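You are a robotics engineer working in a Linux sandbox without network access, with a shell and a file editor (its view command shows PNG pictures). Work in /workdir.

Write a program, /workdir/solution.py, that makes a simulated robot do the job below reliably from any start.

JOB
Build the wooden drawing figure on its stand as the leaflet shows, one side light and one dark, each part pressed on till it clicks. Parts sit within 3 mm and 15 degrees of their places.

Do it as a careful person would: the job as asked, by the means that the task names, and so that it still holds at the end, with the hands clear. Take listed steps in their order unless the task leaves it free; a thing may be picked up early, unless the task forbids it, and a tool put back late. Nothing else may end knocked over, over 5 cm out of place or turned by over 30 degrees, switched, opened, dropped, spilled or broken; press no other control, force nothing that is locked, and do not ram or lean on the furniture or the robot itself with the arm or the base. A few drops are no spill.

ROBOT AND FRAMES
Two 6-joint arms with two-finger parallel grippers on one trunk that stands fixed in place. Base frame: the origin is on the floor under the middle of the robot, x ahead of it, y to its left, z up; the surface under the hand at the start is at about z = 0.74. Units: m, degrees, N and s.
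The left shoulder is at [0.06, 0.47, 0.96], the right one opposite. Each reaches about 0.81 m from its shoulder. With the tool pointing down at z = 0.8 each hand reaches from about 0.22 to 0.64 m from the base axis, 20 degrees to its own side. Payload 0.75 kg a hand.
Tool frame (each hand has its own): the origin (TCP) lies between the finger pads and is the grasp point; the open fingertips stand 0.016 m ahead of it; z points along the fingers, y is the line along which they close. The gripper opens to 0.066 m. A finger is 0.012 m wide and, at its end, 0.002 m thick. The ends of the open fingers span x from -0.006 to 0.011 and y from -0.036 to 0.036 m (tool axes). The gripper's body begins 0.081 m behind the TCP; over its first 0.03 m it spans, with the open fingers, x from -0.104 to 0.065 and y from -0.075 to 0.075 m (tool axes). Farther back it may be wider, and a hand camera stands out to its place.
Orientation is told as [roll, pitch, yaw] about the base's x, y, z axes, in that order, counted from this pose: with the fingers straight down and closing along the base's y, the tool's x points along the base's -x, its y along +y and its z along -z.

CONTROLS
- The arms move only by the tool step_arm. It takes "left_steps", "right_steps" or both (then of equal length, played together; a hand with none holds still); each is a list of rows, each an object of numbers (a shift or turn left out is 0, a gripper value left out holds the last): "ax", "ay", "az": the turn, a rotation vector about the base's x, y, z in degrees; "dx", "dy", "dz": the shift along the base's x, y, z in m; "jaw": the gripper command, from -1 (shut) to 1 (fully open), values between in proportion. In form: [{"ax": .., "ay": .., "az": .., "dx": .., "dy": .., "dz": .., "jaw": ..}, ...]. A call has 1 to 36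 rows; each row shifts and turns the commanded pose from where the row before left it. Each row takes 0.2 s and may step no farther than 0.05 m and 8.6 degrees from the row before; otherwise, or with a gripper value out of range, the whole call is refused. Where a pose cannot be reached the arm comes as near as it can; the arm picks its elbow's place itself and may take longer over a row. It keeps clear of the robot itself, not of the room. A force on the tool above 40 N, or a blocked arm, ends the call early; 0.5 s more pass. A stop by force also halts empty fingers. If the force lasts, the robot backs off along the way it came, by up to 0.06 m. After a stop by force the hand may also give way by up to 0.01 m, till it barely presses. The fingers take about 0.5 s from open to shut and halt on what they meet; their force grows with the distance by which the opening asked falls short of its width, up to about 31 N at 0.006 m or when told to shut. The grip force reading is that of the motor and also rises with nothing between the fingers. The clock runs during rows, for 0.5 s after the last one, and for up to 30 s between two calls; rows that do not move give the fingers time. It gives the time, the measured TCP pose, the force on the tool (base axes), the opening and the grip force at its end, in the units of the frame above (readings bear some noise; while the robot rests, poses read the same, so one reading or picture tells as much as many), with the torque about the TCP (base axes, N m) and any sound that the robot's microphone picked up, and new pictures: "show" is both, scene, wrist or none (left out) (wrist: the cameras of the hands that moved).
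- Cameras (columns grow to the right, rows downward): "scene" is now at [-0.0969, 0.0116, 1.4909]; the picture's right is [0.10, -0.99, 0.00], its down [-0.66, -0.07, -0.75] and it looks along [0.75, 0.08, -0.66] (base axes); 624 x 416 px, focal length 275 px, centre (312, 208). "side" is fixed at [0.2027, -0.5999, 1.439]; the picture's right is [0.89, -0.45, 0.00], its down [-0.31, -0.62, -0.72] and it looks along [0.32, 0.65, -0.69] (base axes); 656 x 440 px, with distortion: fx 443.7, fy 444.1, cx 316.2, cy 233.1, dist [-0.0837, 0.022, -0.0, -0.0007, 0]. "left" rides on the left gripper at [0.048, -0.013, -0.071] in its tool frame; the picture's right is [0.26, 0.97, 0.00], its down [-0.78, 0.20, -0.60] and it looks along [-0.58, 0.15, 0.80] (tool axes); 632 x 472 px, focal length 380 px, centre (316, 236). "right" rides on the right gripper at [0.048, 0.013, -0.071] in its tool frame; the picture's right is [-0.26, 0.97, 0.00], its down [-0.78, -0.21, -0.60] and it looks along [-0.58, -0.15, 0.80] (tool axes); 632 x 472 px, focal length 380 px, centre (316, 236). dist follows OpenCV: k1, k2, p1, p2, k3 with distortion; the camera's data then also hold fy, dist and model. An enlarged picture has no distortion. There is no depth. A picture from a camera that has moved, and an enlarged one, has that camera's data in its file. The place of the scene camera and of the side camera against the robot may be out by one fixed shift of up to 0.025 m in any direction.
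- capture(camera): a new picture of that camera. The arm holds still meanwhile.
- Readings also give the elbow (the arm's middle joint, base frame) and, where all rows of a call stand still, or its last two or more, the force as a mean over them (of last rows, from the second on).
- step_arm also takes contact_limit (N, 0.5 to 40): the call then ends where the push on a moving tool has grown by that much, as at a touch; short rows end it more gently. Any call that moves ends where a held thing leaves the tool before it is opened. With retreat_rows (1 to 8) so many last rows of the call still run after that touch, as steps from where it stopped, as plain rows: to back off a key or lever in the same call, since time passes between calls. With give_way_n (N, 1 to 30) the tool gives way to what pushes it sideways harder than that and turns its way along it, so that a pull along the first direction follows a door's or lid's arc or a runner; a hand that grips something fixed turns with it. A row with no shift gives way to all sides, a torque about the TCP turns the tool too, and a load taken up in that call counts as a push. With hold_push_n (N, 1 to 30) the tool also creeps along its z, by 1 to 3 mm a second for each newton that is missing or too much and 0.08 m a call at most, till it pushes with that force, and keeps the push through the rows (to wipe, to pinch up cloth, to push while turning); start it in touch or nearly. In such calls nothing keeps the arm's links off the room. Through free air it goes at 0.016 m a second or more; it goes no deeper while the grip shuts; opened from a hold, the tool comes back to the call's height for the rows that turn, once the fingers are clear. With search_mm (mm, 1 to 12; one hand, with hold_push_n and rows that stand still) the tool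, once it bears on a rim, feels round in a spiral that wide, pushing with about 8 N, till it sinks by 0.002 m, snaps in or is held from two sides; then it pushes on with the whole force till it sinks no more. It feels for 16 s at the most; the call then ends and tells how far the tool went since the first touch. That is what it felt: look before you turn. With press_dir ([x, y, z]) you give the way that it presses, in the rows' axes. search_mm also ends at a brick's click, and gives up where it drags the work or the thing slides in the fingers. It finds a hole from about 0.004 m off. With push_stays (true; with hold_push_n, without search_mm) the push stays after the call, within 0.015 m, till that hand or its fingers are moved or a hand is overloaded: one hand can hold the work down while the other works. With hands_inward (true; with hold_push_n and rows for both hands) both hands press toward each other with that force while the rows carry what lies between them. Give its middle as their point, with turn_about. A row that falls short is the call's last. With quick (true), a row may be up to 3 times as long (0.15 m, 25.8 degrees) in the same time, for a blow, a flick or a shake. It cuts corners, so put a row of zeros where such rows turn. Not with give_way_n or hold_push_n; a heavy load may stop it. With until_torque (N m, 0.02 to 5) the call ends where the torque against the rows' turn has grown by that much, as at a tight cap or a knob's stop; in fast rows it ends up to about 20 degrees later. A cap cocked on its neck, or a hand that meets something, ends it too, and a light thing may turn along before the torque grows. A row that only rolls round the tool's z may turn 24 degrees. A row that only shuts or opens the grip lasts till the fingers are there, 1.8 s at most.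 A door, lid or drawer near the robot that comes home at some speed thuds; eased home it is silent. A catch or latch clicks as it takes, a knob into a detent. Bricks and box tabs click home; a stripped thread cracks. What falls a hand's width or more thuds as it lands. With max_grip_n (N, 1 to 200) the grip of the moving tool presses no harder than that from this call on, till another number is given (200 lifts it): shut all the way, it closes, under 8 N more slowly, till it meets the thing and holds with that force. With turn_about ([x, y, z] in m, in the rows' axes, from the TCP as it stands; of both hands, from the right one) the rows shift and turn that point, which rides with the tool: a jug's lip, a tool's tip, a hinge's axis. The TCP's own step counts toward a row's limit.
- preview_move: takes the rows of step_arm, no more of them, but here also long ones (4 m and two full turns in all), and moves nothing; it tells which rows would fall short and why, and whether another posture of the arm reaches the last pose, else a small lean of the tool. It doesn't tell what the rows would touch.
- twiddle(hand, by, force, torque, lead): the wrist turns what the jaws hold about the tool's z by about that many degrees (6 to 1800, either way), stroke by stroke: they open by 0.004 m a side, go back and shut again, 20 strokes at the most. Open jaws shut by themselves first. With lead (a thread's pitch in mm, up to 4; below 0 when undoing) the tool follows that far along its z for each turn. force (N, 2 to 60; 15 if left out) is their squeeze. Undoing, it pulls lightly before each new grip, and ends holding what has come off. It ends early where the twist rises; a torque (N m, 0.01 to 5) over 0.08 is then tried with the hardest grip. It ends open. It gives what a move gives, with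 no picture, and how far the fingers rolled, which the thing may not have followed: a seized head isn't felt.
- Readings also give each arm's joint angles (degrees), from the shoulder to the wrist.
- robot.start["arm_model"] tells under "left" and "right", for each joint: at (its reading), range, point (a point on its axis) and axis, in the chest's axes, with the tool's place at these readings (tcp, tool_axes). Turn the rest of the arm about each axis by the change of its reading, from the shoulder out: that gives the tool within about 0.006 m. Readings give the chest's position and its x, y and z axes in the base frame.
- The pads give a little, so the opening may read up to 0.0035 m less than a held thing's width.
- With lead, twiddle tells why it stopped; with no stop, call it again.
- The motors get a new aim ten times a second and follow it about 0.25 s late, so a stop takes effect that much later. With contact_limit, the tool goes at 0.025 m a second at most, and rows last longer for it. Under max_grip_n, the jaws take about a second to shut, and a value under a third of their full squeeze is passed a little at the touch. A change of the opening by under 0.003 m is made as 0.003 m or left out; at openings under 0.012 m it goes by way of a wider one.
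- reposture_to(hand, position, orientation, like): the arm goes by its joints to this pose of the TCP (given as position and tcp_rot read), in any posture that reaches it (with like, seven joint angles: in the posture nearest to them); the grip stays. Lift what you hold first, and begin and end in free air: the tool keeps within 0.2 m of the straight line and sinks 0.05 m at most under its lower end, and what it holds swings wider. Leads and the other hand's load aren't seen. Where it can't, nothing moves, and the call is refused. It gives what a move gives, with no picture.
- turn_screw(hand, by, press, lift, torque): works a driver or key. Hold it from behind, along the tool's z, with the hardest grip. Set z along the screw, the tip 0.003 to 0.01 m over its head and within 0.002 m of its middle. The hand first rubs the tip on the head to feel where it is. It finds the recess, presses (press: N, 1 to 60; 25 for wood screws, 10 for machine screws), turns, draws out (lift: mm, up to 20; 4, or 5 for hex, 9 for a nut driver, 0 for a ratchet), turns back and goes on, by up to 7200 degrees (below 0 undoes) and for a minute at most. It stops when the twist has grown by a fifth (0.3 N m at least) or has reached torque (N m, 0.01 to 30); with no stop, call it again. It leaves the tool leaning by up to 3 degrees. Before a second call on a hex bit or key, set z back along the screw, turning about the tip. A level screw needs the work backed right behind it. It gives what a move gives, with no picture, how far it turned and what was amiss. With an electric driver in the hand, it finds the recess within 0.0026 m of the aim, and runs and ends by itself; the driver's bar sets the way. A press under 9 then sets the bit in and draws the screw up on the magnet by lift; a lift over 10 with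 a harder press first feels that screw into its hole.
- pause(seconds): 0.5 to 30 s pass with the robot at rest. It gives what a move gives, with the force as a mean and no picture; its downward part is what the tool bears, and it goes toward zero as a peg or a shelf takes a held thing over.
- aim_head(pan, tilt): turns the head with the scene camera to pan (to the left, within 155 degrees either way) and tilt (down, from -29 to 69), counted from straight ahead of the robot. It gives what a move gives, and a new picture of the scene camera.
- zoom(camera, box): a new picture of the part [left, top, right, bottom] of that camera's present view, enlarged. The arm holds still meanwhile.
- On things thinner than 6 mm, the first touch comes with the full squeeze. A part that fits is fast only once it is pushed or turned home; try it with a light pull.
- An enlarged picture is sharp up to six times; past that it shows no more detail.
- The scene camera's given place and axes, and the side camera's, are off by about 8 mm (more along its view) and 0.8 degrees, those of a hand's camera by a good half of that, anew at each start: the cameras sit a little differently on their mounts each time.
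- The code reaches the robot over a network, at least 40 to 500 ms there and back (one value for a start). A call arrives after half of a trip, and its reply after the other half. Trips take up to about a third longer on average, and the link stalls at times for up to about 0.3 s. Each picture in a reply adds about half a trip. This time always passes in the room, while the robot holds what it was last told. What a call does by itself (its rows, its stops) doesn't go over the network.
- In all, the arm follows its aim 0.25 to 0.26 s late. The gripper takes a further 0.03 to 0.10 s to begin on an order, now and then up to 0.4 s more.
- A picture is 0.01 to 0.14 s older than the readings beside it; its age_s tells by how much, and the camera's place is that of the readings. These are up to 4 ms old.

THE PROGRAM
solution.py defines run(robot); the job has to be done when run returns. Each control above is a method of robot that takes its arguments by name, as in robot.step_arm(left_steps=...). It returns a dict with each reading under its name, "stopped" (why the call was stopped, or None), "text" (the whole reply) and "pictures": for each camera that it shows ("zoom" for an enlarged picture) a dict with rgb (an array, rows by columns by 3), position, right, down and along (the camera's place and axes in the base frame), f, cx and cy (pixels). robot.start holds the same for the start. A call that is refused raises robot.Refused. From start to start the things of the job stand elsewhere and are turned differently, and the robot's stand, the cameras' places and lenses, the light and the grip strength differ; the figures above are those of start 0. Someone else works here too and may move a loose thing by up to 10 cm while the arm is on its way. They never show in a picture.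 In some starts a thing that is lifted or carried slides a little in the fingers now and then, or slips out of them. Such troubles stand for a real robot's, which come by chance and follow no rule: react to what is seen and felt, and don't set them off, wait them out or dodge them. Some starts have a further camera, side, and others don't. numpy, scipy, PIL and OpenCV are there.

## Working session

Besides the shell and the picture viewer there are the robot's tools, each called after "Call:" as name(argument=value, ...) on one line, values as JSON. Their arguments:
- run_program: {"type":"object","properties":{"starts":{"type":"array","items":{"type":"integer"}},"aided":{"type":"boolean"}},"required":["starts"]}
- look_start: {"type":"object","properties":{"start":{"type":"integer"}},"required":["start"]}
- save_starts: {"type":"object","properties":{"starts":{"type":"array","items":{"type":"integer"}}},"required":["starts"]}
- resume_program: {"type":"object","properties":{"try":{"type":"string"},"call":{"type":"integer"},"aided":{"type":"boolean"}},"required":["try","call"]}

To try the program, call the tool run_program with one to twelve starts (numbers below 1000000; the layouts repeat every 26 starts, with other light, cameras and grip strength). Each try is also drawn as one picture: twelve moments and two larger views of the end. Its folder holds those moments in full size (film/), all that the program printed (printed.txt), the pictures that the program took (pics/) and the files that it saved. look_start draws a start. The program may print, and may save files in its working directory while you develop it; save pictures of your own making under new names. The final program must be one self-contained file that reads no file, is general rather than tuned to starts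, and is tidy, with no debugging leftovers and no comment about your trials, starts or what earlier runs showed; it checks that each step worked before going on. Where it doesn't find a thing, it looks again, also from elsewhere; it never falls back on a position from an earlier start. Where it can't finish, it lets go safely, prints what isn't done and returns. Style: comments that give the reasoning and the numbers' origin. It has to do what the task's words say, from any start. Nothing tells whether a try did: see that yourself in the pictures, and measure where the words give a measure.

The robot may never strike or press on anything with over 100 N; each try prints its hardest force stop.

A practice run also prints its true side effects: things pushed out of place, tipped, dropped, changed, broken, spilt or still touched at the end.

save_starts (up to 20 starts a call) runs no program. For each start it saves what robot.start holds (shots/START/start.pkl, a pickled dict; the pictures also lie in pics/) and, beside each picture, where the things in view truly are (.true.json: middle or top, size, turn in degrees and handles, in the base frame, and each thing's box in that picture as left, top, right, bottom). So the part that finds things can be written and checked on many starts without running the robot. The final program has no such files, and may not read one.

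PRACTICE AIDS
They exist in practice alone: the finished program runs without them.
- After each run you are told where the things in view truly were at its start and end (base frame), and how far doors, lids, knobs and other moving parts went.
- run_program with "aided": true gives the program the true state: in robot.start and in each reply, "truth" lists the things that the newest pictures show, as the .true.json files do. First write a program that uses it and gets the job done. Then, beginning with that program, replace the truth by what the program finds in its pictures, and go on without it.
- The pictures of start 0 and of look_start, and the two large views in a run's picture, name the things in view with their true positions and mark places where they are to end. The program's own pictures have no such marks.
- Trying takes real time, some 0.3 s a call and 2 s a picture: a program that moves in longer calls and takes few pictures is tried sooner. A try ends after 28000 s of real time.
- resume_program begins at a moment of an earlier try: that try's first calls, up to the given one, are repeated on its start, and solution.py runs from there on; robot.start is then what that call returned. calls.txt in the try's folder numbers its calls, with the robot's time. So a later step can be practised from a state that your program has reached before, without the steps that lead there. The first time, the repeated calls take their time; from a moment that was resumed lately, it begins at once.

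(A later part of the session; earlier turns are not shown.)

```bash
cd /workdir && cat src/e_survey.py
```

```text
# ---------------------------------------------------------------------------
# Finding things on the table
# ---------------------------------------------------------------------------

# The part of the table that is searched (x and y ranges): all that the arms can reach.
AREA = np.array([[0.20, 0.80], [-0.56, 0.56]])
# How far a part's axis tilts from the upright when it lies; this follows from its taper.
LYING = {"shin": 87, "thigh": 86, "upper arm": 93, "forearm": 92, "hand": 98, "hips": 100, "chest": 86, "head": 78}
ROUND = ("shin", "thigh", "upper arm", "forearm", "head")
# Parts in plain view reach a merit of 1.6 to 1.8, look-alikes up to 1.4.
CONVINCING = 1.5
LIMBS = ("shin", "thigh", "upper arm", "forearm", "hand")


def grounded(name, way):
    """A part's pose when it is turned this way, with its middle over the origin and its lowest point level with it."""
    thing = Thing(name, None)
    way = way @ shift(*-thing.middle)
    return shift(0, 0, -apply(way, thing.points)[:, 2].min()) @ way


def rests(name):
    """The ways in which a part can rest. Upright is the last."""
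    kind = kind_of(name)
    ways = [rx(LYING[kind] * DEG)] if kind in LYING else [ry(np.pi / 2), ry(-np.pi / 2)] if kind == "foot" else []
    if kind == "chest":
        ways.append(ways[0] @ rz(np.pi))
    return [grounded(name, way) for way in ways + [np.eye(4)]]


RESTS = {name: rests(name) for name in SHAPES}


@functools.cache
def symmetries(name):
    """The turns that leave a part looking the same."""
    kind = kind_of(name)
    step = 10 if kind in ROUND else 180 if kind in ("hips", "hand") else 360
    return np.array([rz(a * DEG) for a in range(0, 360, step)])


def lean(thing):
    """The turn (a rotation vector) that would lay a thing as it rests on a flat floor."""
    ups = (np.array(RESTS[thing.name])[:, None] @ symmetries(thing.name))[..., 2, :3].reshape(-1, 3)
    return swing(thing.T[:3, :3] @ ups[(ups @ thing.T[2, :3]).argmax()], UP)


def facets(thing):
    """The poses near its own in which a thing may rest. An oval doesn't lie flat, but rolled by 8.2 degrees either way."""
    flat = turn(lean(thing), thing.centre) @ thing.T
    return [flat @ rz(roll * DEG) for roll in ((-8.2, 8.2) if kind_of(thing.name) in OVAL and flat[2, 2] < 0.8 else (0,))]


class Board(Thing):
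    """The board that the kit lies on. Its frame is at the middle of its top."""

    def __init__(self, T):
        across, along, thick = np.divide(BOARD, (2, 2, 1))
        super().__init__("board", T, [box((-across, across), (-along, along), (-thick, 0), "board")])

    def inside(self, points):
        """How far points lie within its edges."""
        return (np.multiply(BOARD[:2], MM / 2) - np.abs(apply(inv(self.T), points)[..., :2])).min(-1)

    def floor(self, points):
        """The height of what lies under points. The step is spread over 8 mm, as places are no surer."""
        return TABLE + (FLOOR - TABLE) * ramp(self.inside(points), -1 * MM, 7 * MM)

    def tipped(self, thing):
        """A flat thing's pose; and, if it lies across the edge, the pose that it has when tipped onto the table."""
        inside = self.inside(apply(thing.T, thing.points))
        if inside.min() > -10 * MM or inside.max() < -4 * MM:
            return [thing.T]
        inward = unit(self.inside(thing.centre + np.eye(3) * MM) - self.inside(thing.centre))
        slope = np.arcsin(min(BOARD[2] * MM / (-inside.min() - 3 * MM), 0.45))
        return [thing.T, turn(np.cross(inward, UP) * slope, thing.centre) @ thing.T]

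    def bear(self, thing, eye):
        """Slides a thing along the line of sight till it rests on table or board.

        A picture hardly tells its distance, nor a small part's lean of a few degrees.
        """
        slight = (2.5 if thing.name == "stand" else 6) * DEG
        thing.T = next((T for T in facets(thing) if gap(T, thing.T)[1] < slight), thing.T)
        way = unit(thing.centre - eye)
        for _ in range(3):
            points = apply(thing.T, thing.points)
            high = (points[:, 2] - self.floor(points)).min()
            thing.T = shift(*(way / -way[2] if way[2] < -0.4 else -UP) * high * 0.9) @ thing.T


def lying_slack(thing, shifts=4.0, turns=10.0):
    """A loose thing may be off in the table's plane; it may also lean on a pin or the board's edge."""
    return Slack([thing], shift(*thing.centre), (shifts, shifts, 0.4), (turns / 2, turns / 2, turns))


def tell_facet(view, thing, screens):
    """Lays an oval on the facet that fits its outline better. Fitted freely, it tends to stay halfway."""
    guesses = [Thing(thing.name, T) for T in facets(thing)]
    for guess in guesses:
        fit([view], [guess], [Slack([guess], shift(*guess.centre), (2, 2, 1), (0.5, 0.5, 4))], (2, 1.5, 1, 1), screens)
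    best = max(guesses, key=lambda guess: guess.score + 0.03 * (gap(guess.T, thing.T)[1] < 5 * DEG))
    if best.score > thing.score - 0.05:
        thing.T, thing.score = best.T, best.score


def neutral(rgb):
    """The colour that grey would have among these pixels, at the brightness of table and board.

    Against green, the table's red and blue are -0.12 and -0.15 (log), the board's -0.02 and 0.07.
    """
    tints = np.log((rgb + 8) / (rgb[:, 1:2] + 8))
    cast = tints - np.where(tints[:, 2:] > -0.04, (-0.02, 0, 0.07), (-0.12, 0, -0.15))
    plain = np.abs(cast).max(1) < 0.11
    if plain.sum() < 500:
        return np.median(rgb[:, 1])
    return np.median(rgb[plain, 1]) * np.exp(np.median(cast[plain], 0))


class TopView:
    """Pictures from one standpoint, laid onto the table's plane at 1 mm a pixel (rows: x, columns: y)."""

    def __init__(self, views, screens=()):
        self.views, self.screens, self.eye = views, screens, views[0].T[:3, 3]
        xs, ys = (np.arange(low, high, MM) for low, high in AREA)
        self.grid = np.stack([*np.meshgrid(xs, ys, indexing="ij"), np.full((len(xs), len(ys)), FLOOR)], -1)
        self.rgb = np.zeros(self.grid.shape, np.float32)
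        self.wood = np.zeros(self.grid.shape[:2], np.float32)
        self.seen = np.zeros(self.grid.shape[:2], bool)
        for view in views:
            pixels, depth = view.project(self.grid)
            hidden = painted([view.project(apply(screen.T, piece.points))[0] for screen in screens for piece in screen.pieces],
                             view.wood.shape)
            free = sample(cv2.dilate(hidden, np.ones((7, 7))), pixels) == 0
            # Rays flatter than 22 degrees smear what stands on the table over what lies behind it.
            shown = free & view.holds(pixels, 1) & (depth > 0.02) & (unit(self.eye - self.grid)[..., 2] > np.sin(22 * DEG))
            if not shown.any():
                continue
            rgb, wood = sample(view.rgb, pixels)[shown], sample(view.wood, pixels)[shown]
            self.rgb[shown] = rgb / neutral(rgb)
            self.wood[shown] = wood
            self.seen |= shown
        pale = ramp(self.rgb[..., 0], 0.9, 1.15)
        self.light, self.dark = self.wood * (0.5 + 0.5 * pale), self.wood * (1 - 0.9 * pale)

    def cells(self, points):
        """Where points show in the top view (column, row)."""
        drop = np.maximum(self.eye[2] - points[..., 2:], 0.01)
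        flat = self.eye[:2] + (points[..., :2] - self.eye[:2]) * (self.eye[2] - FLOOR) / drop
        return np.clip((flat - AREA[:, 0]) / MM, -5000, 5000)[..., ::-1].astype(np.float32)

    def cover(self, thing, stuffs=("light", "dark", "black")):
        """The mask of what a thing covers."""
        return painted([self.cells(apply(thing.T, piece.points)) for piece in thing.pieces if piece.stuff in stuffs],
                       self.wood.shape)

    def shade(self, name):
        """The map of a part's wood. The other wood counts a little: light parts have shaded rims."""
        return self.wood if name in ("stand", "chest") else self.dark if "dark" in name else self.light

    def likeness(self, thing):
        """How much more of its wood lies within a thing's outline than in a ring around it."""
        clouds = [self.cells(apply(thing.T, piece.points)) for piece in thing.pieces if piece.stuff != "metal"]
        corner, size = window(np.vstack(clouds), 6)
        weights = stamp(painted([cloud - corner for cloud in clouds], size[::-1]), 9)
        return (cut(self.shade(thing.name), corner, size) * weights).sum()

    def find_board(self):
        r, g, b = np.moveaxis(np.log(self.rgb + 0.05), -1, 0)
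        blue = cv2.morphologyEx(((b > g - 0.03) & (b > r + 0.02) & self.seen).astype(np.uint8), cv2.MORPH_OPEN, np.ones((9, 9)))
        blue = cv2.resize(blue.astype(np.float32), None, fx=0.25, fy=0.25, interpolation=cv2.INTER_AREA) - 0.4
        found = []
        for yaw in np.arange(-30, 31, 2) * DEG:
            corners = apply(rz(yaw), np.multiply([(-1, -1, 0), (-1, 1, 0), (1, 1, 0), (1, -1, 0)], BOARD) / 8)[:, 1::-1]
            mask = np.zeros((201, 201), np.float32)
            cv2.fillConvexPoly(mask, np.round(corners + 100).astype(np.int32), 1)
            _, best, _, (column, row) = cv2.minMaxLoc(cv2.matchTemplate(np.pad(blue, 100), mask, cv2.TM_CCORR))
            found.append((best / mask.sum(), yaw, self.grid[4 * row + 2, 4 * column + 2]))
        best, yaw, middle = max(found, key=lambda entry: entry[0])
        return Board(shift(*middle) @ rz(yaw)) if best > 0.2 else None

    def clutter(self, board, things):
        """Points on what is neither table, board nor part. White beyond the board is the standing leaflet."""
        r, g, b = np.moveaxis(np.log(self.rgb + 0.05), -1, 0)
        other = self.seen & ((g < r + 0.03) | (g > 0.4)) & (board.inside(self.grid) < -0.01)
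        local = apply(inv(board.T), self.grid)
        for thing in things:
            other &= cv2.dilate(self.cover(thing), np.ones((13, 13))) == 0
        white = other & (g > 0.3) & (np.abs(r - b) < 0.3) & (local[..., 0] > 0.15) & (np.abs(local[..., 1]) < 0.42)
        points = []
        for mask, grow, heights in ((other, 35, (0.015, 0.035)), (white, 11, np.arange(0, 0.28, 0.015))):
            mask = cv2.morphologyEx(cv2.morphologyEx(mask.astype(np.uint8), cv2.MORPH_CLOSE, np.ones((5, 5))),
                                    cv2.MORPH_OPEN, np.ones((grow, grow)))[::12, ::12]
            if grow == 11:
                mask = mask & (np.cumsum(mask, 0) == 1)
            # The leaflet leans back by about a quarter of its height.
            points += [self.grid[::12, ::12][mask > 0] + (0.25 * height * (grow == 11), 0, height) for height in heights]
        return np.vstack(points)

    def guesses(self, name, board, blob):
        """The best poses of a part within a blob (left, top, width, height, area), by masks at 2 mm a pixel."""
        middle = self.grid[blob[1] + blob[3] // 2, blob[0] + blob[2] // 2].copy()
        middle[2] = board.floor(middle)
        solid = [piece.points for piece in SHAPES[name] if piece.stuff in ("light", "dark")]
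        found = []
        for way in RESTS[name]:
            alike = way[2, 2] > 0.9 and kind_of(name) in ROUND + ("stand",)
            yaws = np.arange(0, 360, 360 if alike else 12) * DEG
            clouds = [self.cells(apply(way, points) @ axis_turns(2, -yaws) + middle) / 2 for points in solid]
            corner, size = window(np.concatenate(clouds, 1).reshape(-1, 2), 3)
            room = np.maximum(blob[2:4] // 2 - size // 3, 8) + size
            start = (blob[:2] + blob[2:4] // 2) // 2 - room // 2
            shade = cv2.resize(cut(self.shade(name), 2 * start, 2 * room), tuple(room), interpolation=cv2.INTER_AREA)
            tried = []
            for k, yaw in enumerate(yaws):
                mask = painted([cloud[k] - corner for cloud in clouds], size[::-1])
                if 4 * mask.sum() > 2.2 * blob[4]:
                    continue
                _, best, _, at = cv2.minMaxLoc(cv2.matchTemplate(shade, stamp(mask, 5), cv2.TM_CCORR))
                tried.append((best, yaw, middle + np.r_[(start + at - corner)[::-1] * 2 * MM, 0]))
            # A part looks much alike from several sides: keep the best pose of each quarter turn.
            while tried:
                best, yaw, at = max(tried, key=lambda entry: entry[0])
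                found.append((best, name, at, shift(*at) @ rz(yaw) @ way))
                tried = [entry for entry in tried if np.cos(entry[1] - yaw) < 0.3]
        return [entry for entry in found if entry[0] > 0.3]

    def turn_stand(self, stand):
        """Turns the stand so that its prints lie on the palest and the darkest patch."""
        spots = np.array([(x, y, 18) for x in (-LEGS, LEGS) for y in range(-28, 10, 4)]) * MM

        def contrast(T):
            cream, dark = sample(self.rgb, self.cells(apply(T, spots))[None]).reshape(2, -1, 3)
            return cream[:, 2].mean() - dark[:, 0].mean()
        stand.T = max((stand.T @ rz(yaw * DEG) for yaw in range(0, 360, 5)), key=contrast)

    def judge(self, thing, board, known, reaches):
        """Fits a guess and gives its merit: up to 1 for its edges, up to 1 for its mask, less for leaning."""
        views = [view for view in self.views if view.holds(view.project(thing.centre)[0], -60)]
        near = [other for other in known if np.linalg.norm(other.centre - thing.centre) < 0.12]
        fit(views, [thing], [lying_slack(thing)], reaches, [*near, *self.screens])
        board.bear(thing, self.eye)
        thing.merit = thing.score + self.likeness(thing) - 0.25 * np.linalg.norm(lean(thing))
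        return thing.merit

    def second_guess(self, thing, board, known):
        """Tries a thing that fits poorly in all its rests and turns about its spot, then in poses near the best."""
        at = np.r_[thing.centre[:2], board.floor(thing.centre)]
        flats = [shift(*at) @ rz(yaw * DEG) @ way for way in RESTS[thing.name] for yaw in range(0, 360, 30)]
        for _ in range(3):
            guesses = [Thing(thing.name, T) for flat in flats for T in board.tipped(Thing(thing.name, flat))]
            guesses.sort(key=lambda guess: -self.judge(guess, board, known, (4, 2.5, 2)))
            thing = max([thing, *guesses[:4]], key=lambda guess: self.judge(guess, board, known, (2, 1.5, 1)))
            if thing.merit > CONVINCING:
                break
            flats = [shift(x * MM, y * MM) @ turn((0, 0, yaw * DEG), thing.centre) @ facets(thing)[0]
                     for x, y, yaw in RANDOM.normal(0, (6, 4, 12), (12, 3))]
        return thing

    def find(self, names, board, known=(), decoys=()):
        """Finds these things among the wooden blobs, apart from the things known. Decoys are finds that proved wrong."""
        taken = np.zeros(self.wood.shape, np.uint8)
        for thing in known:
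            taken |= self.cover(thing)
        free = ((self.wood > 0.5) & (cv2.dilate(taken, np.ones((3, 3))) == 0)).astype(np.uint8)
        _, labels, blobs, _ = cv2.connectedComponentsWithStats(cv2.morphologyEx(free, cv2.MORPH_OPEN, np.ones((5, 5))))
        guesses = []
        for label, blob in enumerate(blobs):
            if label == 0 or blob[4] < 110 or blob[2:4].max() > 330:
                continue
            mine = labels == label
            pale = (self.light[mine] > self.dark[mine]).sum()
            for name in names:
                if (blob[4] - pale if "dark" in name else pale) > 80:
                    guesses += self.guesses(name, board, blob)
        # Only guesses that come near the best one for their spot are worth fitting, and few of them finely.
        rough = []
        merits, spots = np.array([g[0] for g in guesses]), np.array([g[2] for g in guesses])
        for best, name, at, T in guesses:
            if best > 0.78 * merits[np.linalg.norm(spots - at, axis=1) < 0.012].max():
                for thing in [Thing(name, way) for way in board.tipped(Thing(name, T))]:
                    if name == "stand":
                        self.turn_stand(thing)
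                    if self.judge(thing, board, known, (3.5, 2)) > 0.6:
                        rough.append(thing)
        merits, spots = np.array([t.merit for t in rough]), np.array([t.centre for t in rough])
        fine = [thing for thing, at in zip(rough, spots)
                if thing.merit > merits[np.linalg.norm(spots - at, axis=1) < 0.012].max() - 0.35
                and self.judge(thing, board, known, (2, 1.5, 1)) > 1.0]
        chosen = {}
        for thing in sorted(fine, key=lambda thing: -thing.merit):
            mask = self.cover(thing)
            if thing.name in chosen or (mask & taken).sum() > 0.3 * mask.sum():
                continue
            if thing.merit < CONVINCING and thing.name != "stand":
                thing = self.second_guess(thing, board, [*known, *chosen.values()])
            if thing.merit > CONVINCING or all(np.linalg.norm(thing.centre - decoy.centre) > 0.02
                                               for decoy in decoys if decoy.name == thing.name):
                chosen[thing.name] = thing
                taken |= self.cover(thing)
        return chosen


def painted(clouds, shape):
    """The mask of the convex hulls of these clouds of pixels."""
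    mask = np.zeros(shape, np.uint8)
    for cloud in clouds:
        cv2.fillConvexPoly(mask, np.round(cv2.convexHull(cloud.astype(np.float32)) * 8).astype(np.int32), 1, shift=3)
    return mask


def window(cloud, margin):
    corner = np.floor(cloud.min(0)).astype(int) - margin
    return corner, np.ceil(cloud.max(0)).astype(int) + margin + 1 - corner


def stamp(mask, width):
    """Weights that give the mean within a mask less the mean in a ring around it."""
    ring = cv2.dilate(mask, np.ones((width, width))) - mask
    return mask * np.float32(1 / max(mask.sum(), 1)) - ring * np.float32(1 / max(ring.sum(), 1))


def level(views, board):
    """Corrects the scene camera's height and tilt by the board's known size."""
    # The camera may be off by a fixed 25 mm and a further 8 mm and 0.8 degrees.
    slacks = [Slack(views, shift(*views[0].T[:3, 3]), (0.01, 0.01, 16), (0.8, 0.8, 0.001)),
              Slack([board], board.T, (30, 30, 0.01), (0.001, 0.001, 5))]
    fit(views, [board], slacks, (20, 15, 10, 6, 4, 3, 2))
```

```bash
cd /workdir && cat src/c_vision.py
```

```text
# ---------------------------------------------------------------------------
# Pictures and outline fitting
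# ---------------------------------------------------------------------------

def ramp(value, low, high):
    return np.clip((value - low) / (high - low), 0, 1)


def woodness(rgb):
    """How much colours look like either wood.

    Both woods have red over blue by 0.45 to 0.7 (log); board, table, paper and gripper stay under
    0.3. The woods' green is 0.1 to 0.45 over their blue; in yellow things it is more, in pink ones less.
    """
    r, g, b = np.moveaxis(np.log(rgb + 8), -1, 0)
    return ramp(r - b, 0.22, 0.42) * ramp(r - g, 0.02, 0.12) * ramp(g - b, 0.68, 0.55) * ramp(g - b, -0.04, 0.05)


class View:
    """A picture with its camera. T is the camera's pose (x right, y down, z along)."""

    def __init__(self, picture):
        rot = np.column_stack([picture[k] for k in ("right", "down", "along")])
        self.T = pose(Rotation.from_matrix(rot).as_matrix(), picture["position"])
        self.f = picture["f"]
        # The given centre counts from the picture's corner, array indices from the first pixel's middle.
        self.centre = np.array([picture["cx"], picture["cy"]]) - 0.5
        self.rgb = cv2.GaussianBlur(picture["rgb"].astype(np.float32), (0, 0), 0.8)
        self.size = np.array(self.rgb.shape[1::-1])
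        self.wood = woodness(self.rgb).astype(np.float32)

    def project(self, points):
        """Pixels and depths of points."""
        local = apply(inv(self.T), points)
        depth = np.maximum(local[..., 2], 0.005)
        return local[..., :2] / depth[..., None] * self.f + self.centre, depth

    def ray(self, pixels):
        pixels = np.asarray(pixels, float)
        local = np.concatenate([(pixels - self.centre) / self.f, np.ones(pixels.shape[:-1] + (1,))], -1)
        return local @ self.T[:3, :3].T

    def on_plane(self, pixels, z):
        ray = self.ray(pixels)
        return self.T[:3, 3] + ray * ((z - self.T[2, 3]) / ray[..., 2:])

    def holds(self, pixels, border=0):
        return ((pixels > border) & (pixels < self.size - 1 - border)).all(-1)


def sample(image, pixels):
    pixels = pixels.astype(np.float32)
    return cv2.remap(image, pixels[..., 0], pixels[..., 1], cv2.INTER_LINEAR, borderMode=cv2.BORDER_REPLICATE)


class Hull:
    """The outline of one piece of a thing in a view."""

    def __init__(self, view, thing, piece):
        self.thing, self.piece = thing, piece
        points = apply(thing.T, piece.points)
        pixels, depth = view.project(points)
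        self.low, self.high = pixels.min(0), pixels.max(0)
        self.shows = depth.max() > 0.02 and (self.high > 0).all() and (self.low < view.size).all()
        self.ahead = depth.min() > 0.01
        self.index = cv2.convexHull(pixels.astype(np.float32), returnPoints=False)[:, 0]
        self.points, self.corners, self.depth = points[self.index], pixels[self.index], depth[self.index]
        self.edges = np.roll(self.corners, -1, 0) - self.corners
        self.normals = unit(self.edges[:, ::-1] * [1, -1])
        self.offsets = (self.normals * self.corners).sum(1)
        self.eye = apply(inv(thing.T), view.T[:3, 3])

    def outside(self, pixels):
        """How far pixels lie outside (below 0: inside)."""
        return (pixels @ self.normals.T - self.offsets).max(1)

    def hides(self, points):
        """Whether points that show within the outline lie behind every face that looks at the camera."""
        planes = self.piece.planes
        planes = planes[planes[:, :3] @ self.eye + planes[:, 3] > 0]
        return (apply(inv(self.thing.T), points) @ planes[:, :3].T + planes[:, 3] < -0.05 * MM).all(1)

    def walk(self, spacing):
        """Points spaced evenly along the outline, with their edges' numbers and shares along these."""
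        lengths = np.linalg.norm(np.roll(self.points, -1, 0) - self.points, axis=1)
        ends = np.cumsum(lengths)
        way = np.arange(spacing / 2, ends[-1], max(spacing, ends[-1] / 200))
        edge = np.searchsorted(ends, way)
        share = 1 - (ends[edge] - way) / lengths[edge]
        return self.points[edge] + share[:, None] * (np.roll(self.points, -1, 0) - self.points)[edge], edge, share


class Outline:
    """Points on the visible outlines of things in a view, one every 1.5 mm. Screens only hide."""

    def __init__(self, view, things, screens=()):
        self.view = view
        hulls = [Hull(view, thing, piece) for thing in [*things, *screens] for piece in thing.pieces]
        hulls = [hull for hull in hulls if hull.shows and (hull.ahead or hull.thing.name != "body")]
        found = [(np.zeros((0, 3)), np.zeros((0, 2)), np.zeros(0, int))]
        for k, hull in enumerate(hulls):
            if hull.thing in things and hull.ahead:
                places, edge, _ = hull.walk(1.5 * MM)
                found.append((places, hull.normals[edge], np.full(len(edge), k)))
        places, normals, source = map(np.concatenate, zip(*found))
        stuff = np.array([hull.piece.stuff for hull in hulls] + [""])[source]
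        owner = np.array([things.index(hull.thing) if hull.thing in things else -1 for hull in hulls] + [-1])[source]
        pixels, depth = view.project(places)
        keep = view.holds(pixels, 4)
        for k, hull in enumerate(hulls):
            # Edges within 0.7 mm of what may hide them can't be told from its own.
            margin = max(1.5, 0.7 * MM * view.f / hull.depth.mean()) * (2 if hull.thing in screens else 1)
            near = np.flatnonzero(keep & (source != k) & (pixels > hull.low - margin).all(1)
                                  & (pixels < hull.high + margin).all(1))
            if not len(near):
                continue
            out = hull.outside(pixels[near])
            own = owner[near] == (things.index(hull.thing) if hull.thing in things else -1)
            seam = own & (stuff[near] == hull.piece.stuff) & (hull.outside(pixels[near] + normals[near]) < 1)
            inside = places[near].copy()
            rim = out > -1
            if rim.any():
                inward = unit(hull.corners.mean(0) - pixels[near[rim]]) * (out[rim, None] + 1.5) * 1.5
                inside[rim] = view.T[:3, 3] + view.ray(pixels[near[rim]] + inward) * depth[near[rim], None]
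            keep[near[seam | ((out < np.where(own, 0, margin)) & hull.hides(inside))]] = False
        self.places, self.pixels, self.normals = places[keep], pixels[keep], normals[keep]
        self.stuff, self.owner, self.scale = stuff[keep], owner[keep], view.f / depth[keep]

    def edges(self, way):
        """How strong, and how like the expected one, an edge is at these distances (pixels) along each normal."""
        step = way[1] - way[0]
        inset, span = max(2, int(round(2 / step))), max(1, int(round(1 / step)))
        way = way[0] + np.arange(-inset, len(way) + inset) * step
        line = self.pixels[:, None] + way[None, :, None] * self.normals[:, None]
        side = self.normals[:, None, ::-1] * [1, -1] * max(1.2, step / 2)
        rgb = sum(sample(self.view.rgb, line + k * side) for k in (-1, 0, 1)) / 3
        wood = sample(self.view.wood, line)
        at = np.arange(inset, len(way) - inset)
        inner, outer = np.log(rgb[:, at - inset] + 8), np.log(rgb[:, at + inset] + 8)
        strength = np.linalg.norm(rgb[:, at + span] - rgb[:, at - span], axis=2)
        strength /= (rgb[:, at - inset] + rgb[:, at + inset]).mean(2) / 2 + 30
        more = np.moveaxis(inner - outer, 2, 0)
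        wood_in, wood_out = wood[:, at - inset], wood[:, at + inset]
        # Wood has to lie inside its edge, with something less red outside or, if it is dark, paler.
        wooden = wood_in * np.maximum(0.25, np.maximum(1 - wood_out, ramp(more[0] - more[2], 0.08, 0.25)))
        like = {"light": wooden * ramp(inner[..., 0], 3.9, 4.4),
                "dark": np.maximum(wooden * ramp(more[0], 1.0, 0.6), wood_in * ramp(-more[0], 0.2, 0.5)),
                "cream": ramp(more[2], 0.05, 0.25),
                "metal": 0.5 * (1 - 0.8 * wood_in),
                "black": ramp(-more[1], 0.15, 0.6) * ramp(inner[..., 1], 4.6, 4.2),
                "board": ramp(more[2] - more[1], 0.03, 0.1) * (1 - wood_out)}
        likeness = sum((self.stuff == stuff)[:, None] * value for stuff, value in like.items())
        return strength, cv2.blur(likeness.astype(np.float32), (3, 1))

    def find(self, reach):
        """The nearest fitting edge within reach (m) of each point: how far out it lies (m), and how sure that is."""
        reach = np.maximum(reach * self.scale, 2.5)
        step = max(0.5, np.median(reach) / 14)
        way = np.arange(-1, 2 * int(np.median(reach) * 1.3 / step) + 2) * step
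        way -= way.mean()
        strength, likeness = self.edges(way)
        rank = np.sqrt(strength) * likeness * np.exp(-0.5 * (way / reach[:, None]) ** 2)
        rows = np.arange(len(reach))
        best = rank[:, 1:-1].argmax(1) + 1
        sure = ramp(rank[rows, best], 0.04, 0.35)
        for _ in range(2):
            uphill = np.stack([strength[rows, best + k] for k in (-1, 0, 1)]).argmax(0) - 1
            best = np.clip(best + uphill, 1, len(way) - 2)
        before, peak, after = (strength[rows, best + k] for k in (-1, 0, 1))
        fine = np.clip(0.5 * (after - before) / np.maximum(2 * peak - before - after, 1e-6), -1, 1)
        return (way[best] + fine * step) / self.scale, sure * ramp(peak, 0.03, 0.12)

    def slopes(self):
        """How far the points move along their normals for each metre that they are shifted."""
        local = apply(inv(self.view.T), self.places)
        along = -(self.normals * local[:, :2]).sum(1) / local[:, 2]
        return np.column_stack([self.normals, along]) @ self.view.T[:3, :3].T


class Slack:
    """One way in which poses may be wrong: the members move together about a hinge, by these sigmas."""

    def __init__(self, members, hinge, shifts, turns):
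        self.members, self.hinge = members, hinge
        self.sigma = np.r_[np.broadcast_to(shifts, 3) * MM, np.broadcast_to(turns, 3) * DEG]
        self.used = np.zeros(6)

    def move(self, step):
        change = self.hinge @ shift(*step[:3]) @ turn(step[3:]) @ inv(self.hinge)
        for member in self.members:
            member.T = change @ member.T
        self.hinge = shift(*(self.hinge[:3, :3] @ step[:3])) @ self.hinge
        self.used += step


def fit(views, things, slacks, reaches, screens=()):
    """Takes up the slacks so that the things' outlines lie on the pictures' edges.

    Each round looks for edges within the next of the reaches (mm). Leaves in each thing the share
    of its outline that found its edge (score), and gives the covariance of the slacks.
    """
    prior = np.diag(np.concatenate([slack.sigma for slack in slacks]) ** -2)
    known = prior
    for reach in np.multiply(reaches, MM):
        rows = []
        for view in views:
            line = Outline(view, things, screens)
            if not len(line.places):
                continue
            g = line.slopes()
            columns = []
            for slack in slacks:
                sign = np.array([thing in slack.members for thing in things])[line.owner] * 1.0 - (view in slack.members)
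                lever = np.cross(line.places - slack.hinge[:3, 3], g)
                columns += [sign[:, None] * (part @ slack.hinge[:3, :3]) for part in (g, lever)]
            rows.append((np.hstack(columns), *line.find(reach), line.scale, line.owner))
        if not rows:
            break
        J, miss, sure, scale, owner = map(np.concatenate, zip(*rows))
        # Edges are good to 0.4 pixels and shapes to 0.15 mm, but their errors hold over three points or so.
        noise = np.hypot(0.4 / scale, 0.15 * MM)
        spread = np.maximum(reach / 3, 1.5 * noise)
        used = np.concatenate([slack.used for slack in slacks])
        step = np.zeros(len(used))
        for _ in range(4):
            weight = sure / (1 + ((miss - J @ step) / spread) ** 2) ** 2 / (3 * np.maximum(noise, reach / 6) ** 2)
            known = J.T @ (J * weight[:, None]) + prior
            step = np.linalg.solve(known, J.T @ (weight * miss) - prior @ used)
        for slack, share in zip(slacks, step.reshape(-1, 6)):
            slack.move(share)
        agree = np.minimum(2 * sure, 1) * np.exp(-0.5 * ((miss - J @ step) / (2 * noise)) ** 2)
        for k, thing in enumerate(things):
            mine = owner == k
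            thing.score, thing.seen = agree[mine].sum() / (mine.sum() + 3), mine.sum()
    return np.linalg.inv(known)


def mean_score(things):
    return np.average([thing.score for thing in things], weights=[thing.seen + 1 for thing in things])


def matches(line, wooden, shifts):
    """How well these points of an outline would lie on wooden edges after each of these shifts."""
    view = line.view
    wooden = wooden[::len(wooden) // 400 + 1]
    # Work at about a pixel a millimetre.
    shrink = min(1.0, 1000 / np.median(line.scale[wooden]))
    rgb, wood = (cv2.resize(image, None, fx=shrink, fy=shrink, interpolation=cv2.INTER_AREA) for image in (view.rgb, view.wood))
    middle = line.places[wooden].mean(0)
    offsets = np.round(np.clip((view.project(middle + shifts)[0] - view.project(middle)[0]) * shrink, -200, 200)).astype(int)
    level = rgb.mean(2) + 30
    across, down = (cv2.Sobel(rgb, -1, k, 1 - k) / 4 for k in (1, 0))
    r = np.abs(offsets).max()
    total = np.zeros((2 * r + 1, 2 * r + 1), np.float32)
    bins = np.round(np.arctan2(*line.normals[wooden].T[::-1]) / (np.pi / 6)).astype(int) % 12
    for k in set(bins):
        c, s = np.cos(k * np.pi / 6), np.sin(k * np.pi / 6)
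        inner, outer = (cut(wood, (round(side * 2 * c), round(side * 2 * s)), wood.shape[::-1]) for side in (-1, 1))
        edge = np.minimum(np.linalg.norm(c * across + s * down, axis=2) / level, 0.25) * inner * (1 - 0.65 * outer)
        edge = np.pad(cv2.GaussianBlur(edge, (0, 0), 1.3), r + 1)
        for u, v in np.round((line.pixels[wooden[bins == k]] + 0.5) * shrink + 0.5).astype(int):
            total += edge[v:v + 2 * r + 1, u:u + 2 * r + 1]
    return total[offsets[:, 1] + r, offsets[:, 0] + r] / np.sqrt(len(wooden))


def search(views, things, screens, reach):
    """The shift, up to reach (m), that lays the things' outlines best on wooden edges. One view tells no depth."""
    lines = [Outline(view, things, screens) for view in views]
    lines = [(line, wooden) for line in lines if len(wooden := np.flatnonzero(np.isin(line.stuff, ("light", "dark")))) >= 15]
    if not lines:
        return np.zeros(3)
    way = np.arange(-reach, reach, MM)
    shifts = np.stack(np.meshgrid(way, way, way if len(lines) > 1 else 0), -1).reshape(-1, 3) @ lines[0][0].view.T[:3, :3].T
    total = sum(matches(*line, shifts) for line in lines) + 1e-6
    return shifts[(total * np.exp(-0.3 * (shifts ** 2).sum(1) / reach ** 2)).argmax()]


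def cut(image, corner, size):
    """A window (column, row; width, height) of a map, with zeros beyond its border."""
    return cv2.warpAffine(image, np.float32([[1, 0, -corner[0]], [0, 1, -corner[1]]]), (int(size[0]), int(size[1])),
                          flags=cv2.INTER_NEAREST)
```

```bash
cd /workdir && cat src/d_arm.py && cat src/z_debug.py && cat dev.py && cat lg.py
```

```text
# ---------------------------------------------------------------------------
# The arms
# ---------------------------------------------------------------------------

# Link lengths, from robot.start["arm_model"]: elbow offset, upper arm, forearm, wrist to TCP.
ELBOW, UPPER, FORE, HAND = 0.0595, 0.3, 0.3, 0.1998
# The joints' limits, and the ranges used in plans. In these the wrist always bends the same way and
# the elbow never straightens, so that no path crosses a singular posture.
LIMITS = np.radians([[-175, 175], [-104, 70], [2, 178], [-175, 175], [-105, 126], [-175, 175]])
RANGES = np.radians([[-168, 168], [-95, 69], [27, 173], [-168, 168], [19, 120], [-168, 168]])
# The joints' stiffness (N m a radian), from how far they yield to a known load.
STIFFNESS = np.array([230, 185, 230, 60, 75, 40])
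# The widest opening, and the one under which the fingers are empty (the 5 mm rod reads as little as 2 mm).
STROKE, EMPTY = 0.066, 1 * MM


class Setback(Exception):
    """A step didn't work; the message says what was seen or felt."""


class Link:
    """Calls the robot's controls, and counts how many more joints are heard to snap home than to pop loose."""

    def __init__(self, robot):
        self.robot, self.start, self.snaps = robot, robot.start, 0

    def __call__(self, control, **arguments):
        try:
            reply = getattr(self.robot, control)(**arguments)
        except self.robot.Refused as refusal:
            raise Setback(f"{control} was refused ({refusal})") from refusal
        heard = str(reply.get("heard"))
        self.snaps += heard.count("snap") - heard.count("pop")
        return reply


def axis_turns(axis, angles):
    """Rotation matrices about the y (1) or z (2) axis."""
    i, j = (axis + 1) % 3, (axis + 2) % 3
    out = np.zeros(np.shape(angles) + (3, 3))
    out[..., axis, axis] = 1
    out[..., i, i] = out[..., j, j] = np.cos(angles)
    out[..., j, i] = np.sin(angles)
    out[..., i, j] = -np.sin(angles)
    return out


class Arm:
    """One arm. Its commanded pose is tracked as joint angles (aim), beside the read ones (q)."""

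    def __init__(self, link, name):
        self.link, self.name = link, name
        self.side = 1 if name == "left" else -1
        self.shoulder = np.add(link.start["chest position"], link.start["arm_model"][name]["point"][1])
        self.note(link.start)
        # Where the last move was to take the joints, and what has been learnt of their sag.
        self.aim, self.goal, self.trim = self.q, self.q, np.zeros(6)
        # The camera's pose on the tool as it is given, and as it is measured.
        self.lens = View(link.start["pictures"][name])
        self.mount = self.camera = inv(self.T) @ self.lens.T
        # What the pictures add to the read pose: a shift (base axes) and a turn (tool axes).
        self.off, self.askew = np.zeros(3), np.eye(4)
        self.sightings = []
        # Whether a stop has left the command unknown; and the poses beyond which the robot wouldn't go.
        self.adrift, self.barred = False, []
        # The thing held, its pose in the tool's frame, its weight, and the tool's pose where it was taken.
        self.load, self.grip, self.weight, self.source = None, None, 0.0, None

    def note(self, reply):
        """Takes over this arm's readings."""
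        key = self.name + "_"
        rot = Rotation.from_euler("xyz", reply[key + "tcp_rot"], degrees=True).as_matrix() * [-1, 1, -1]
        self.note_pose(pose(rot, reply[key + "position"]))
        self.opening = reply[key + "finger_gap"]
        self.force = np.array(reply.get(key + "mean force", reply[key + "force"]))
        return reply

    def note_pose(self, T):
        self.T, self.q = T, self.joints(T, anyhow=True)

    def where(self):
        """Where the tool is believed to be."""
        return shift(*self.off) @ self.T @ self.askew

    def reading(self, T):
        """What the tool's pose reads when it is at T."""
        return shift(*-self.off) @ T @ inv(self.askew)

    def seen_at(self, T):
        self.off = T[:3, 3] - self.T[:3, 3]
        self.askew = turn(rotvec(inv(self.T) @ T))
        self.sightings.append(np.r_[self.q, self.off, rotvec(self.askew)])

    def recall(self, q):
        """Expects the tool to be off as it was seen to be in like postures."""
        if self.sightings:
            seen = np.array(self.sightings)
            weights = (np.linalg.norm((seen[:, :6] - q) * (1, 1, 1, 1, 1, 0.3), axis=1) + 0.2) ** -6
            mean = np.average(seen[:, 6:], axis=0, weights=weights)
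            self.off, self.askew = mean[:3], turn(mean[3:])

    def links(self, q):
        """The elbows, wrists and tool poses at these joint angles."""
        q = np.moveaxis(np.asarray(q), -1, 0)
        rot = axis_turns(2, -self.side * q[0]) @ axis_turns(1, q[1])
        elbow = self.shoulder + rot @ [ELBOW, 0, UPPER]
        rot = rot @ axis_turns(1, q[2])
        wrist = elbow + rot[..., 2] * FORE
        rot = rot @ axis_turns(2, -self.side * q[3]) @ axis_turns(1, q[4]) @ axis_turns(2, -self.side * q[5])
        T = np.zeros(q.shape[1:] + (4, 4))
        T[..., :3, :3], T[..., :3, 3], T[..., 3, 3] = rot, wrist + rot[..., 2] * HAND, 1
        return elbow, wrist, T

    def tool(self, q):
        return self.links(q)[2]

    def cloud(self):
        """Points on hand, load and forearm."""
        pieces = [*HAND_BODY, *fingers(round(self.opening, 2))]
        corners = [piece.points for piece in pieces] + ([apply(self.grip, self.load.points[::20])] if self.load else [])
        local = np.vstack([(points[:, None] * share + points * (1 - share)).reshape(-1, 3) for points in corners for share in (0.25, 0.5)])
        elbow, wrist, _ = self.links(self.q)
        around = np.vstack([np.eye(3), -np.eye(3)]) * 0.04
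        local = local[np.unique(np.round(local / 0.012), axis=0, return_index=True)[1]]
        return np.vstack([apply(self.where(), local), (np.linspace(elbow, wrist, 12)[:, None] + around).reshape(-1, 3)])

    def joints(self, T, anyhow=False):
        """The joint angles for tool poses; NaN where they are out of range."""
        x, y, z = np.moveaxis(T[..., :3, 3] - HAND * T[..., :3, 2] - self.shoulder, -1, 0)
        upper, kink = np.hypot(ELBOW, UPPER), np.arctan2(ELBOW, UPPER)
        bend = np.arccos(np.clip((x * x + y * y + z * z - upper ** 2 - FORE ** 2) / (2 * upper * FORE), -1, 1))
        heading = np.arctan2(y, x)
        lift = np.arctan2(np.hypot(x, y), z) - np.arctan2(FORE * np.sin(bend), upper + FORE * np.cos(bend)) - kink
        rest = axis_turns(1, -lift - bend - kink) @ axis_turns(2, -heading) @ T[..., :3, :3]
        q = np.stack([-self.side * heading, lift, bend + kink,
                      -self.side * np.arctan2(rest[..., 1, 2], rest[..., 0, 2]),
                      np.arccos(np.clip(rest[..., 2, 2], -1, 1)),
                      -self.side * np.arctan2(rest[..., 2, 1], -rest[..., 2, 0])], -1)
        inside = ((q >= RANGES[:, 0]) & (q <= RANGES[:, 1])).all(-1, keepdims=True)
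        return q if anyhow else np.where(inside, q, np.nan)

    def slopes(self, q, at=(0, 0, 0)):
        """How a point on the tool shifts for each radian of each joint (a column each)."""
        return ((self.tool(q + np.eye(6) * 1e-5) - self.tool(q))[:, :3] @ np.r_[at, 1]).T / 1e-5

    def lag(self, q, way):
        """How far the command has to lead each joint that comes to rest at q, going this way (-1, 0, 1).

        Gravity sags shoulder and elbow, and friction grows with the same load (both measured by
        stepping the joints to and fro).
        """
        elbow, wrist, T = self.links(q)
        out = unit((wrist - self.shoulder) * [1, 1, 0])
        reach = (0.7 * wrist + 0.3 * T[:3, 3] - self.shoulder) @ out
        fore = (0.7 * wrist + 0.3 * T[:3, 3] - elbow) @ out
        levers = self.slopes(q)[2]
        sag = np.array([0, -2.35 * reach, -1.9 * fore, 2.8 * levers[3], 2.3 * levers[4], 0])
        play = np.array([0.3, 0.1 + 1.35 * reach, 0.2 + 1.1 * fore, 0.16, 0.14, 0.28])
        return (sag + way * play) * DEG + self.trim + levers * self.weight / STIFFNESS

    def thrust(self, q, at):
        """How much further the command has to lead to push down with a newton, without twist, at a point (tool frame)."""
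        return -self.slopes(q, at)[2] / STIFFNESS

    def rows(self, path, pace):
        """Rows that take the command along straight lines in joint space."""
        out = []
        for q0, q1 in zip([self.aim] + path, path):
            probe = self.tool(np.linspace(q0, q1, 9))
            far, turned = 8 * np.max([gap(A, B) for A, B in zip(probe, probe[1:])], axis=0)
            count = int(max(far / 0.04, max(turned, np.abs(q1 - q0).max()) / (7 * DEG)) / pace) + 1
            poses = self.tool(np.linspace(q0, q1, count + 1))
            for A, B in zip(poses, poses[1:]):
                step = np.r_[B[:3, 3] - A[:3, 3], rotvec(B @ inv(A)) / DEG]
                out.append(dict(zip(("dx", "dy", "dz", "ax", "ay", "az"), step.tolist())))
        return out

    def step(self, rows, **options):
        reply = self.note(self.link("step_arm", **{self.name + "_steps": rows}, **options))
        # A row that falls short ends the call, too. Either leaves the command where the arm got to.
        if reply["stopped"] or "out of reach" in reply["text"]:
            self.aim, self.adrift = self.q, True
            self.barred += [self.T] * ("would meet" in reply["text"])
            raise Setback(f"the {self.name} arm was stopped ({reply['stopped'] or 'out of reach'})")

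    def drive(self, path, pace=1.0):
        """Takes the command through these joint angles."""
        path = list(np.clip(path, LIMITS[:, 0] + 0.3 * DEG, LIMITS[:, 1] - 0.3 * DEG))
        rows = self.rows(path, pace)
        for first in range(0, len(rows), 36):
            self.step(rows[first:first + 36])
        self.aim = path[-1]

    def anchor(self, q):
        """Sets the command to q outright. Needed after calls that move it by themselves; in free air only."""
        T = self.tool(q)
        rot = Rotation.from_matrix(T[:3, :3] * [-1, 1, -1]).as_euler("xyz", degrees=True)
        self.note(self.link("reposture_to", hand=self.name, position=T[:3, 3].tolist(), orientation=rot.tolist(),
                            like=np.insert(q / DEG, 2, 0).tolist()))
        self.aim, self.adrift = q, False

    def slide(self, goals, pace, turning=1):
        """Goes through joint angles that lie close together.

        A joint that turns back first has to take up its friction. That is done on the spot, or else
        the joints would set off one after the other and swing the tool some millimetres aside. A joint
        that is to stay is aimed at the middle of its friction, where it sticks.
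        """
        path, q = [], self.q
        for self.goal in goals:
            way = np.sign(self.goal - q) * (np.abs(self.goal - q) > 0.02 * DEG) * turning
            lead = self.lag(self.goal, way)
            path += [q + lead, self.goal + lead]
            q = self.goal
        self.drive(path, pace)
        # Each call scatters by 0.1 to 0.3 degrees a joint, so little of one miss is taken for a steady one.
        # A miss of over 4 mm comes from a touch.
        if gap(self.T, self.tool(q))[0] < 4 * MM:
            self.trim = np.clip(self.trim + 0.15 * np.abs(way) * np.clip(q - self.q, -0.4 * DEG, 0.4 * DEG), -0.5 * DEG, 0.5 * DEG)

    def reach(self, *poses, pace=0.4):
        """Takes the tool through poses that lie close together. It ends within a millimetre or two."""
        self.slide([self.joints(self.reading(T), anyhow=True) for T in poses], pace)

    def nudge(self, at, goal, above, slop):
        """Moves a point on the tool so that the shoulder's lift alone will take it down to a goal, from this far above.

        Only joints that are off by more than the slop (mm: across, along that way) turn; the fewer
        do, the less the tool scatters. Tells whether none had to.
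        """
        slopes = self.slopes(self.q, at)[:, :3]
        miss = goal - apply(self.where(), at)
        change = np.linalg.solve(slopes, miss)
        change *= np.abs(change) * np.linalg.norm(np.cross(slopes.T, unit(slopes[:, 1])), axis=1) > slop[0] * MM
        rise = (miss - slopes @ change)[2] + above
        if not change.any() and abs(rise) < slop[1] * MM:
            return True
        change[1] = rise / slopes[2, 1]
        self.slide([np.r_[self.q[:3] + change, self.goal[3:]]], 0.25, (1, 1, 1, 0, 0, 0))
        return False

    def settle(self, at, goal, above, slop):
        return any(self.nudge(at, goal, above, slop) for _ in range(7))

    def jaws(self, opening):
        self.step([{"jaw": float(np.clip(2 * opening / STROKE - 1, -1, 1))}])

    def shut(self, force=200):
        """Closes the fingers with this force. Under 8 N they go slowly, so that a part settles between them."""
        self.step([{"jaw": -1}, {}] + [{}] * (force < 8), max_grip_n=force)
import pickle, time, sys, re
np.set_printoptions(precision=2, suppress=True, linewidth=200)
_N = [0]; _T0 = time.time(); _CALLS = [0]; _TRUTH = {}; _LOG = open('log.txt', 'w'); _RAW = open('raw.txt', 'w')
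def _draw(v, things, screens=()):
    im = np.clip(v.rgb[:, :, ::-1], 0, 255).astype(np.uint8).copy()
    o = Outline(v, things, screens)
    if len(o.places):
        d, s = o.find(.0008)
        for p, a, b, sc in zip(o.pixels, d, s, o.scale):
            cv2.circle(im, tuple(np.round(p * 8).astype(int)), 7, (255, 255, 0) if b > .3 and abs(a) < max(.0005, 1 / sc) else (255, 0, 255), -1, cv2.LINE_AA, 3)
    return im
def _short(n): return ''.join(w[:2] for w in n.split()) if 'fore' not in n else n[:2] + 'fa'
def log(*words):
    out = []; words = list(words)
    while words:
        w = words.pop(0)
        if isinstance(w, View):
            things, screens = words.pop(0), words.pop(0); _N[0] += 1
            im = _draw(w, things, screens); cv2.putText(im, '%d' % _N[0], (5, 30), 0, 1, (0, 255, 255), 2)
            cv2.imwrite('d%03d.jpg' % _N[0], im)
            pickle.dump((_CALLS[0], w.T, [(t.name, t.T) for t in things], [(t.name, t.T) for t in screens]), open('d%03d.pkl' % _N[0], 'wb'))
            out.append('d%03d' % _N[0] + ' ' + ' '.join('%s:%.2f' % (_short(t.name), t.score) for t in things if t.seen > 10))
        elif isinstance(w, (float, np.floating)): out.append('%.2f' % w)
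        elif isinstance(w, np.ndarray): out.append('[' + ' '.join('%.1f' % x for x in w.ravel()) + ']')
        else: out.append(str(w))
    print('c%d %ds %dp' % (_CALLS[0], time.time() - _T0, time.process_time()), *out, file=_LOG, flush=True)
class Spy:
    def __init__(s, robot): s._r = robot; s.start = robot.start; s.Refused = robot.Refused
    def __getattr__(s, n):
        def f(**k):
            r = getattr(s._r, n)(**k); _CALLS[0] += 1
            for t in r.get('truth', []): _TRUTH[t['name']] = t
            print('#%d' % _CALLS[0], n, {a: ('%d rows' % len(b), np.round(np.sum([[w.get(x, 0) for x in ('dx', 'dy', 'dz')] for w in b], 0), 4).tolist(), b[-1].get('jaw')) if a.endswith('steps') else b for a, b in k.items()}, '\n' + r['text'], file=_RAW, flush=True)
            extra = [l for l in r['text'].split('\n') if not re.match(r'((left|right) joints allow a turn about the tool.s z of|time_s|(left|right)_(position|tcp_rot|force|mean force|moment|mean moment|finger_gap|grasp_force|joint angles|elbow)|chest (position|axes)|head pan, tilt):', l)]
            if n in ('step_arm', 'reposture_to') and (r['stopped'] or extra): log('reply', n, r['stopped'], extra)
            return r
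        return f
import ctypes, glob, os
cv2.setNumThreads(1)
for _f in glob.glob(os.path.dirname(np.__file__) + '/../*.libs/*openblas*'):
    for _n in ('scipy_openblas_set_num_threads64_', 'scipy_openblas_set_num_threads'):
        try: getattr(ctypes.CDLL(_f), _n)(1)
        except Exception: pass
class _P(pickle.Pickler):
    def persistent_id(s, o):
        if isinstance(o, type) and globals().get(o.__name__) is o: return ('cls', o.__name__)
        if isinstance(o, Spy): return ('robot', 0)
        if isinstance(o, list) and o and isinstance(o[0], Piece):
            for n, p in SHAPES.items():
                if p is o: return ('shape', n)
def dump(c):
    with open('state%04d.pkl' % _CALLS[0], 'wb') as f: _P(f).dump(c)
def restore(path, robot):
    class U(pickle.Unpickler):
        def persistent_load(s, p): return globals()[p[1]] if p[0] == 'cls' else SHAPES[p[1]] if p[0] == 'shape' else robot
    return U(open(path, 'rb')).load()
import glob,json,pickle,os,sys,time
for _f in sorted(glob.glob('/workdir/src/[a-y]_*.py')): exec(compile(open(_f).read(),_f,'exec'))
from mont import mont
np.set_printoptions(precision=2,suppress=True,linewidth=200)
def load(f):
    p=json.load(open(f[:-4]+'.json')); p['rgb']=cv2.imread(f)[:,:,::-1].copy(); return p
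def draw(v,things,screens=(),gain=1,k=1):
    im=cv2.resize(np.clip(v.rgb[:,:,::-1]*gain,0,255).astype(np.uint8),None,fx=k,fy=k)
    o=Outline(v,things,screens)
    if len(o.places):
        d,s=o.find(.0008)
        for p,a,b,sc in zip(o.pixels,d,s,o.scale): cv2.circle(im,tuple(np.round(((p+.5)*k-.5)*8).astype(int)),8,(255,255,0) if b>.3 and abs(a)<max(.0005,1/sc) else (255,0,255),-1,cv2.LINE_AA,3)
    return im
class Fake:
    def __init__(s,start): s.start=pickle.load(open(f'/workdir/shots/{start%26 if start%26<20 else 0}/start.pkl','rb'))
def cell(path):
    d=pickle.load(open(path,'rb')); s=int(path.split('start')[1].split('/')[0])
    c=Worker(Fake(s)); c.things={n:Thing(n,T) for n,T in d['things'].items()}; c.clutter=d['clutter']; c.built=d['built']; c.scene_fix=d['fix']
    c.board=Board(d['board'])
    for a in c.arms:
        for k,v in d['arms'][a.name].items(): setattr(a,k,v)
        a.T=a.tool(a.q)
        if path.startswith("states"): a.note_pose(c.home(a)); a.aim=a.q
    return c

def state(run,call):
    s=int(run.split('start')[1])
    class U(pickle.Unpickler):
        def persistent_load(_,p): return globals()[p[1]] if p[0]=='cls' else SHAPES[p[1]] if p[0]=='shape' else Fake(s)
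    return upgrade(U(open('/workdir/runs/%s/state%04d.pkl'%(run,call),'rb')).load())
def upgrade(c):
    c.__dict__.setdefault('decoys',[])
    for a in c.arms: a.__dict__.setdefault('barred',[])
    return c

def logged(run,n):
    "the view, things and screens of debug picture n"
    calls,T,things,screens=pickle.load(open(f'/workdir/runs/{run}/d{n:03d}.pkl','rb'))
    im=cv2.imread(f'/workdir/runs/{run}/d{n:03d}.jpg'); best=None
    for f in glob.glob(f'/workdir/runs/{run}/pics/*.png'):
        k=int(os.path.basename(f).split('_')[0])
        if not calls-6<=k<=calls+60: continue
        o=cv2.imread(f)
        if o.shape!=im.shape: continue
        e=np.abs(cv2.GaussianBlur(o,(0,0),.8).astype(int)-im).mean()
        if best is None or e<best[0]: best=e,f
    v=View(load(best[1])); v.T=T
    return v,things,screens
import sys,re
run,a,b=sys.argv[1],int(sys.argv[2]),int(sys.argv[3]); pat=sys.argv[4] if len(sys.argv)>4 else None
for l in open(f'runs/{run}/log.txt'):
    w=l.rstrip().split(' '); n=int(w[0][1:]); t=' '.join(w[3:])
    if not a<=n<=b or re.match(r"reply \w+ None \['stops so far[^']*'\]$",t): continue
    if pat=='m':
        if re.match(r' d\d|held|look|settled|tips|miss|closed|stock|figure|put down',t): continue
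        t=re.sub(r'inhand.*','',t); t=t.replace("reply step_arm None ",'')
    elif pat and not re.search(pat,t): continue
    print(n,t[:210])
```

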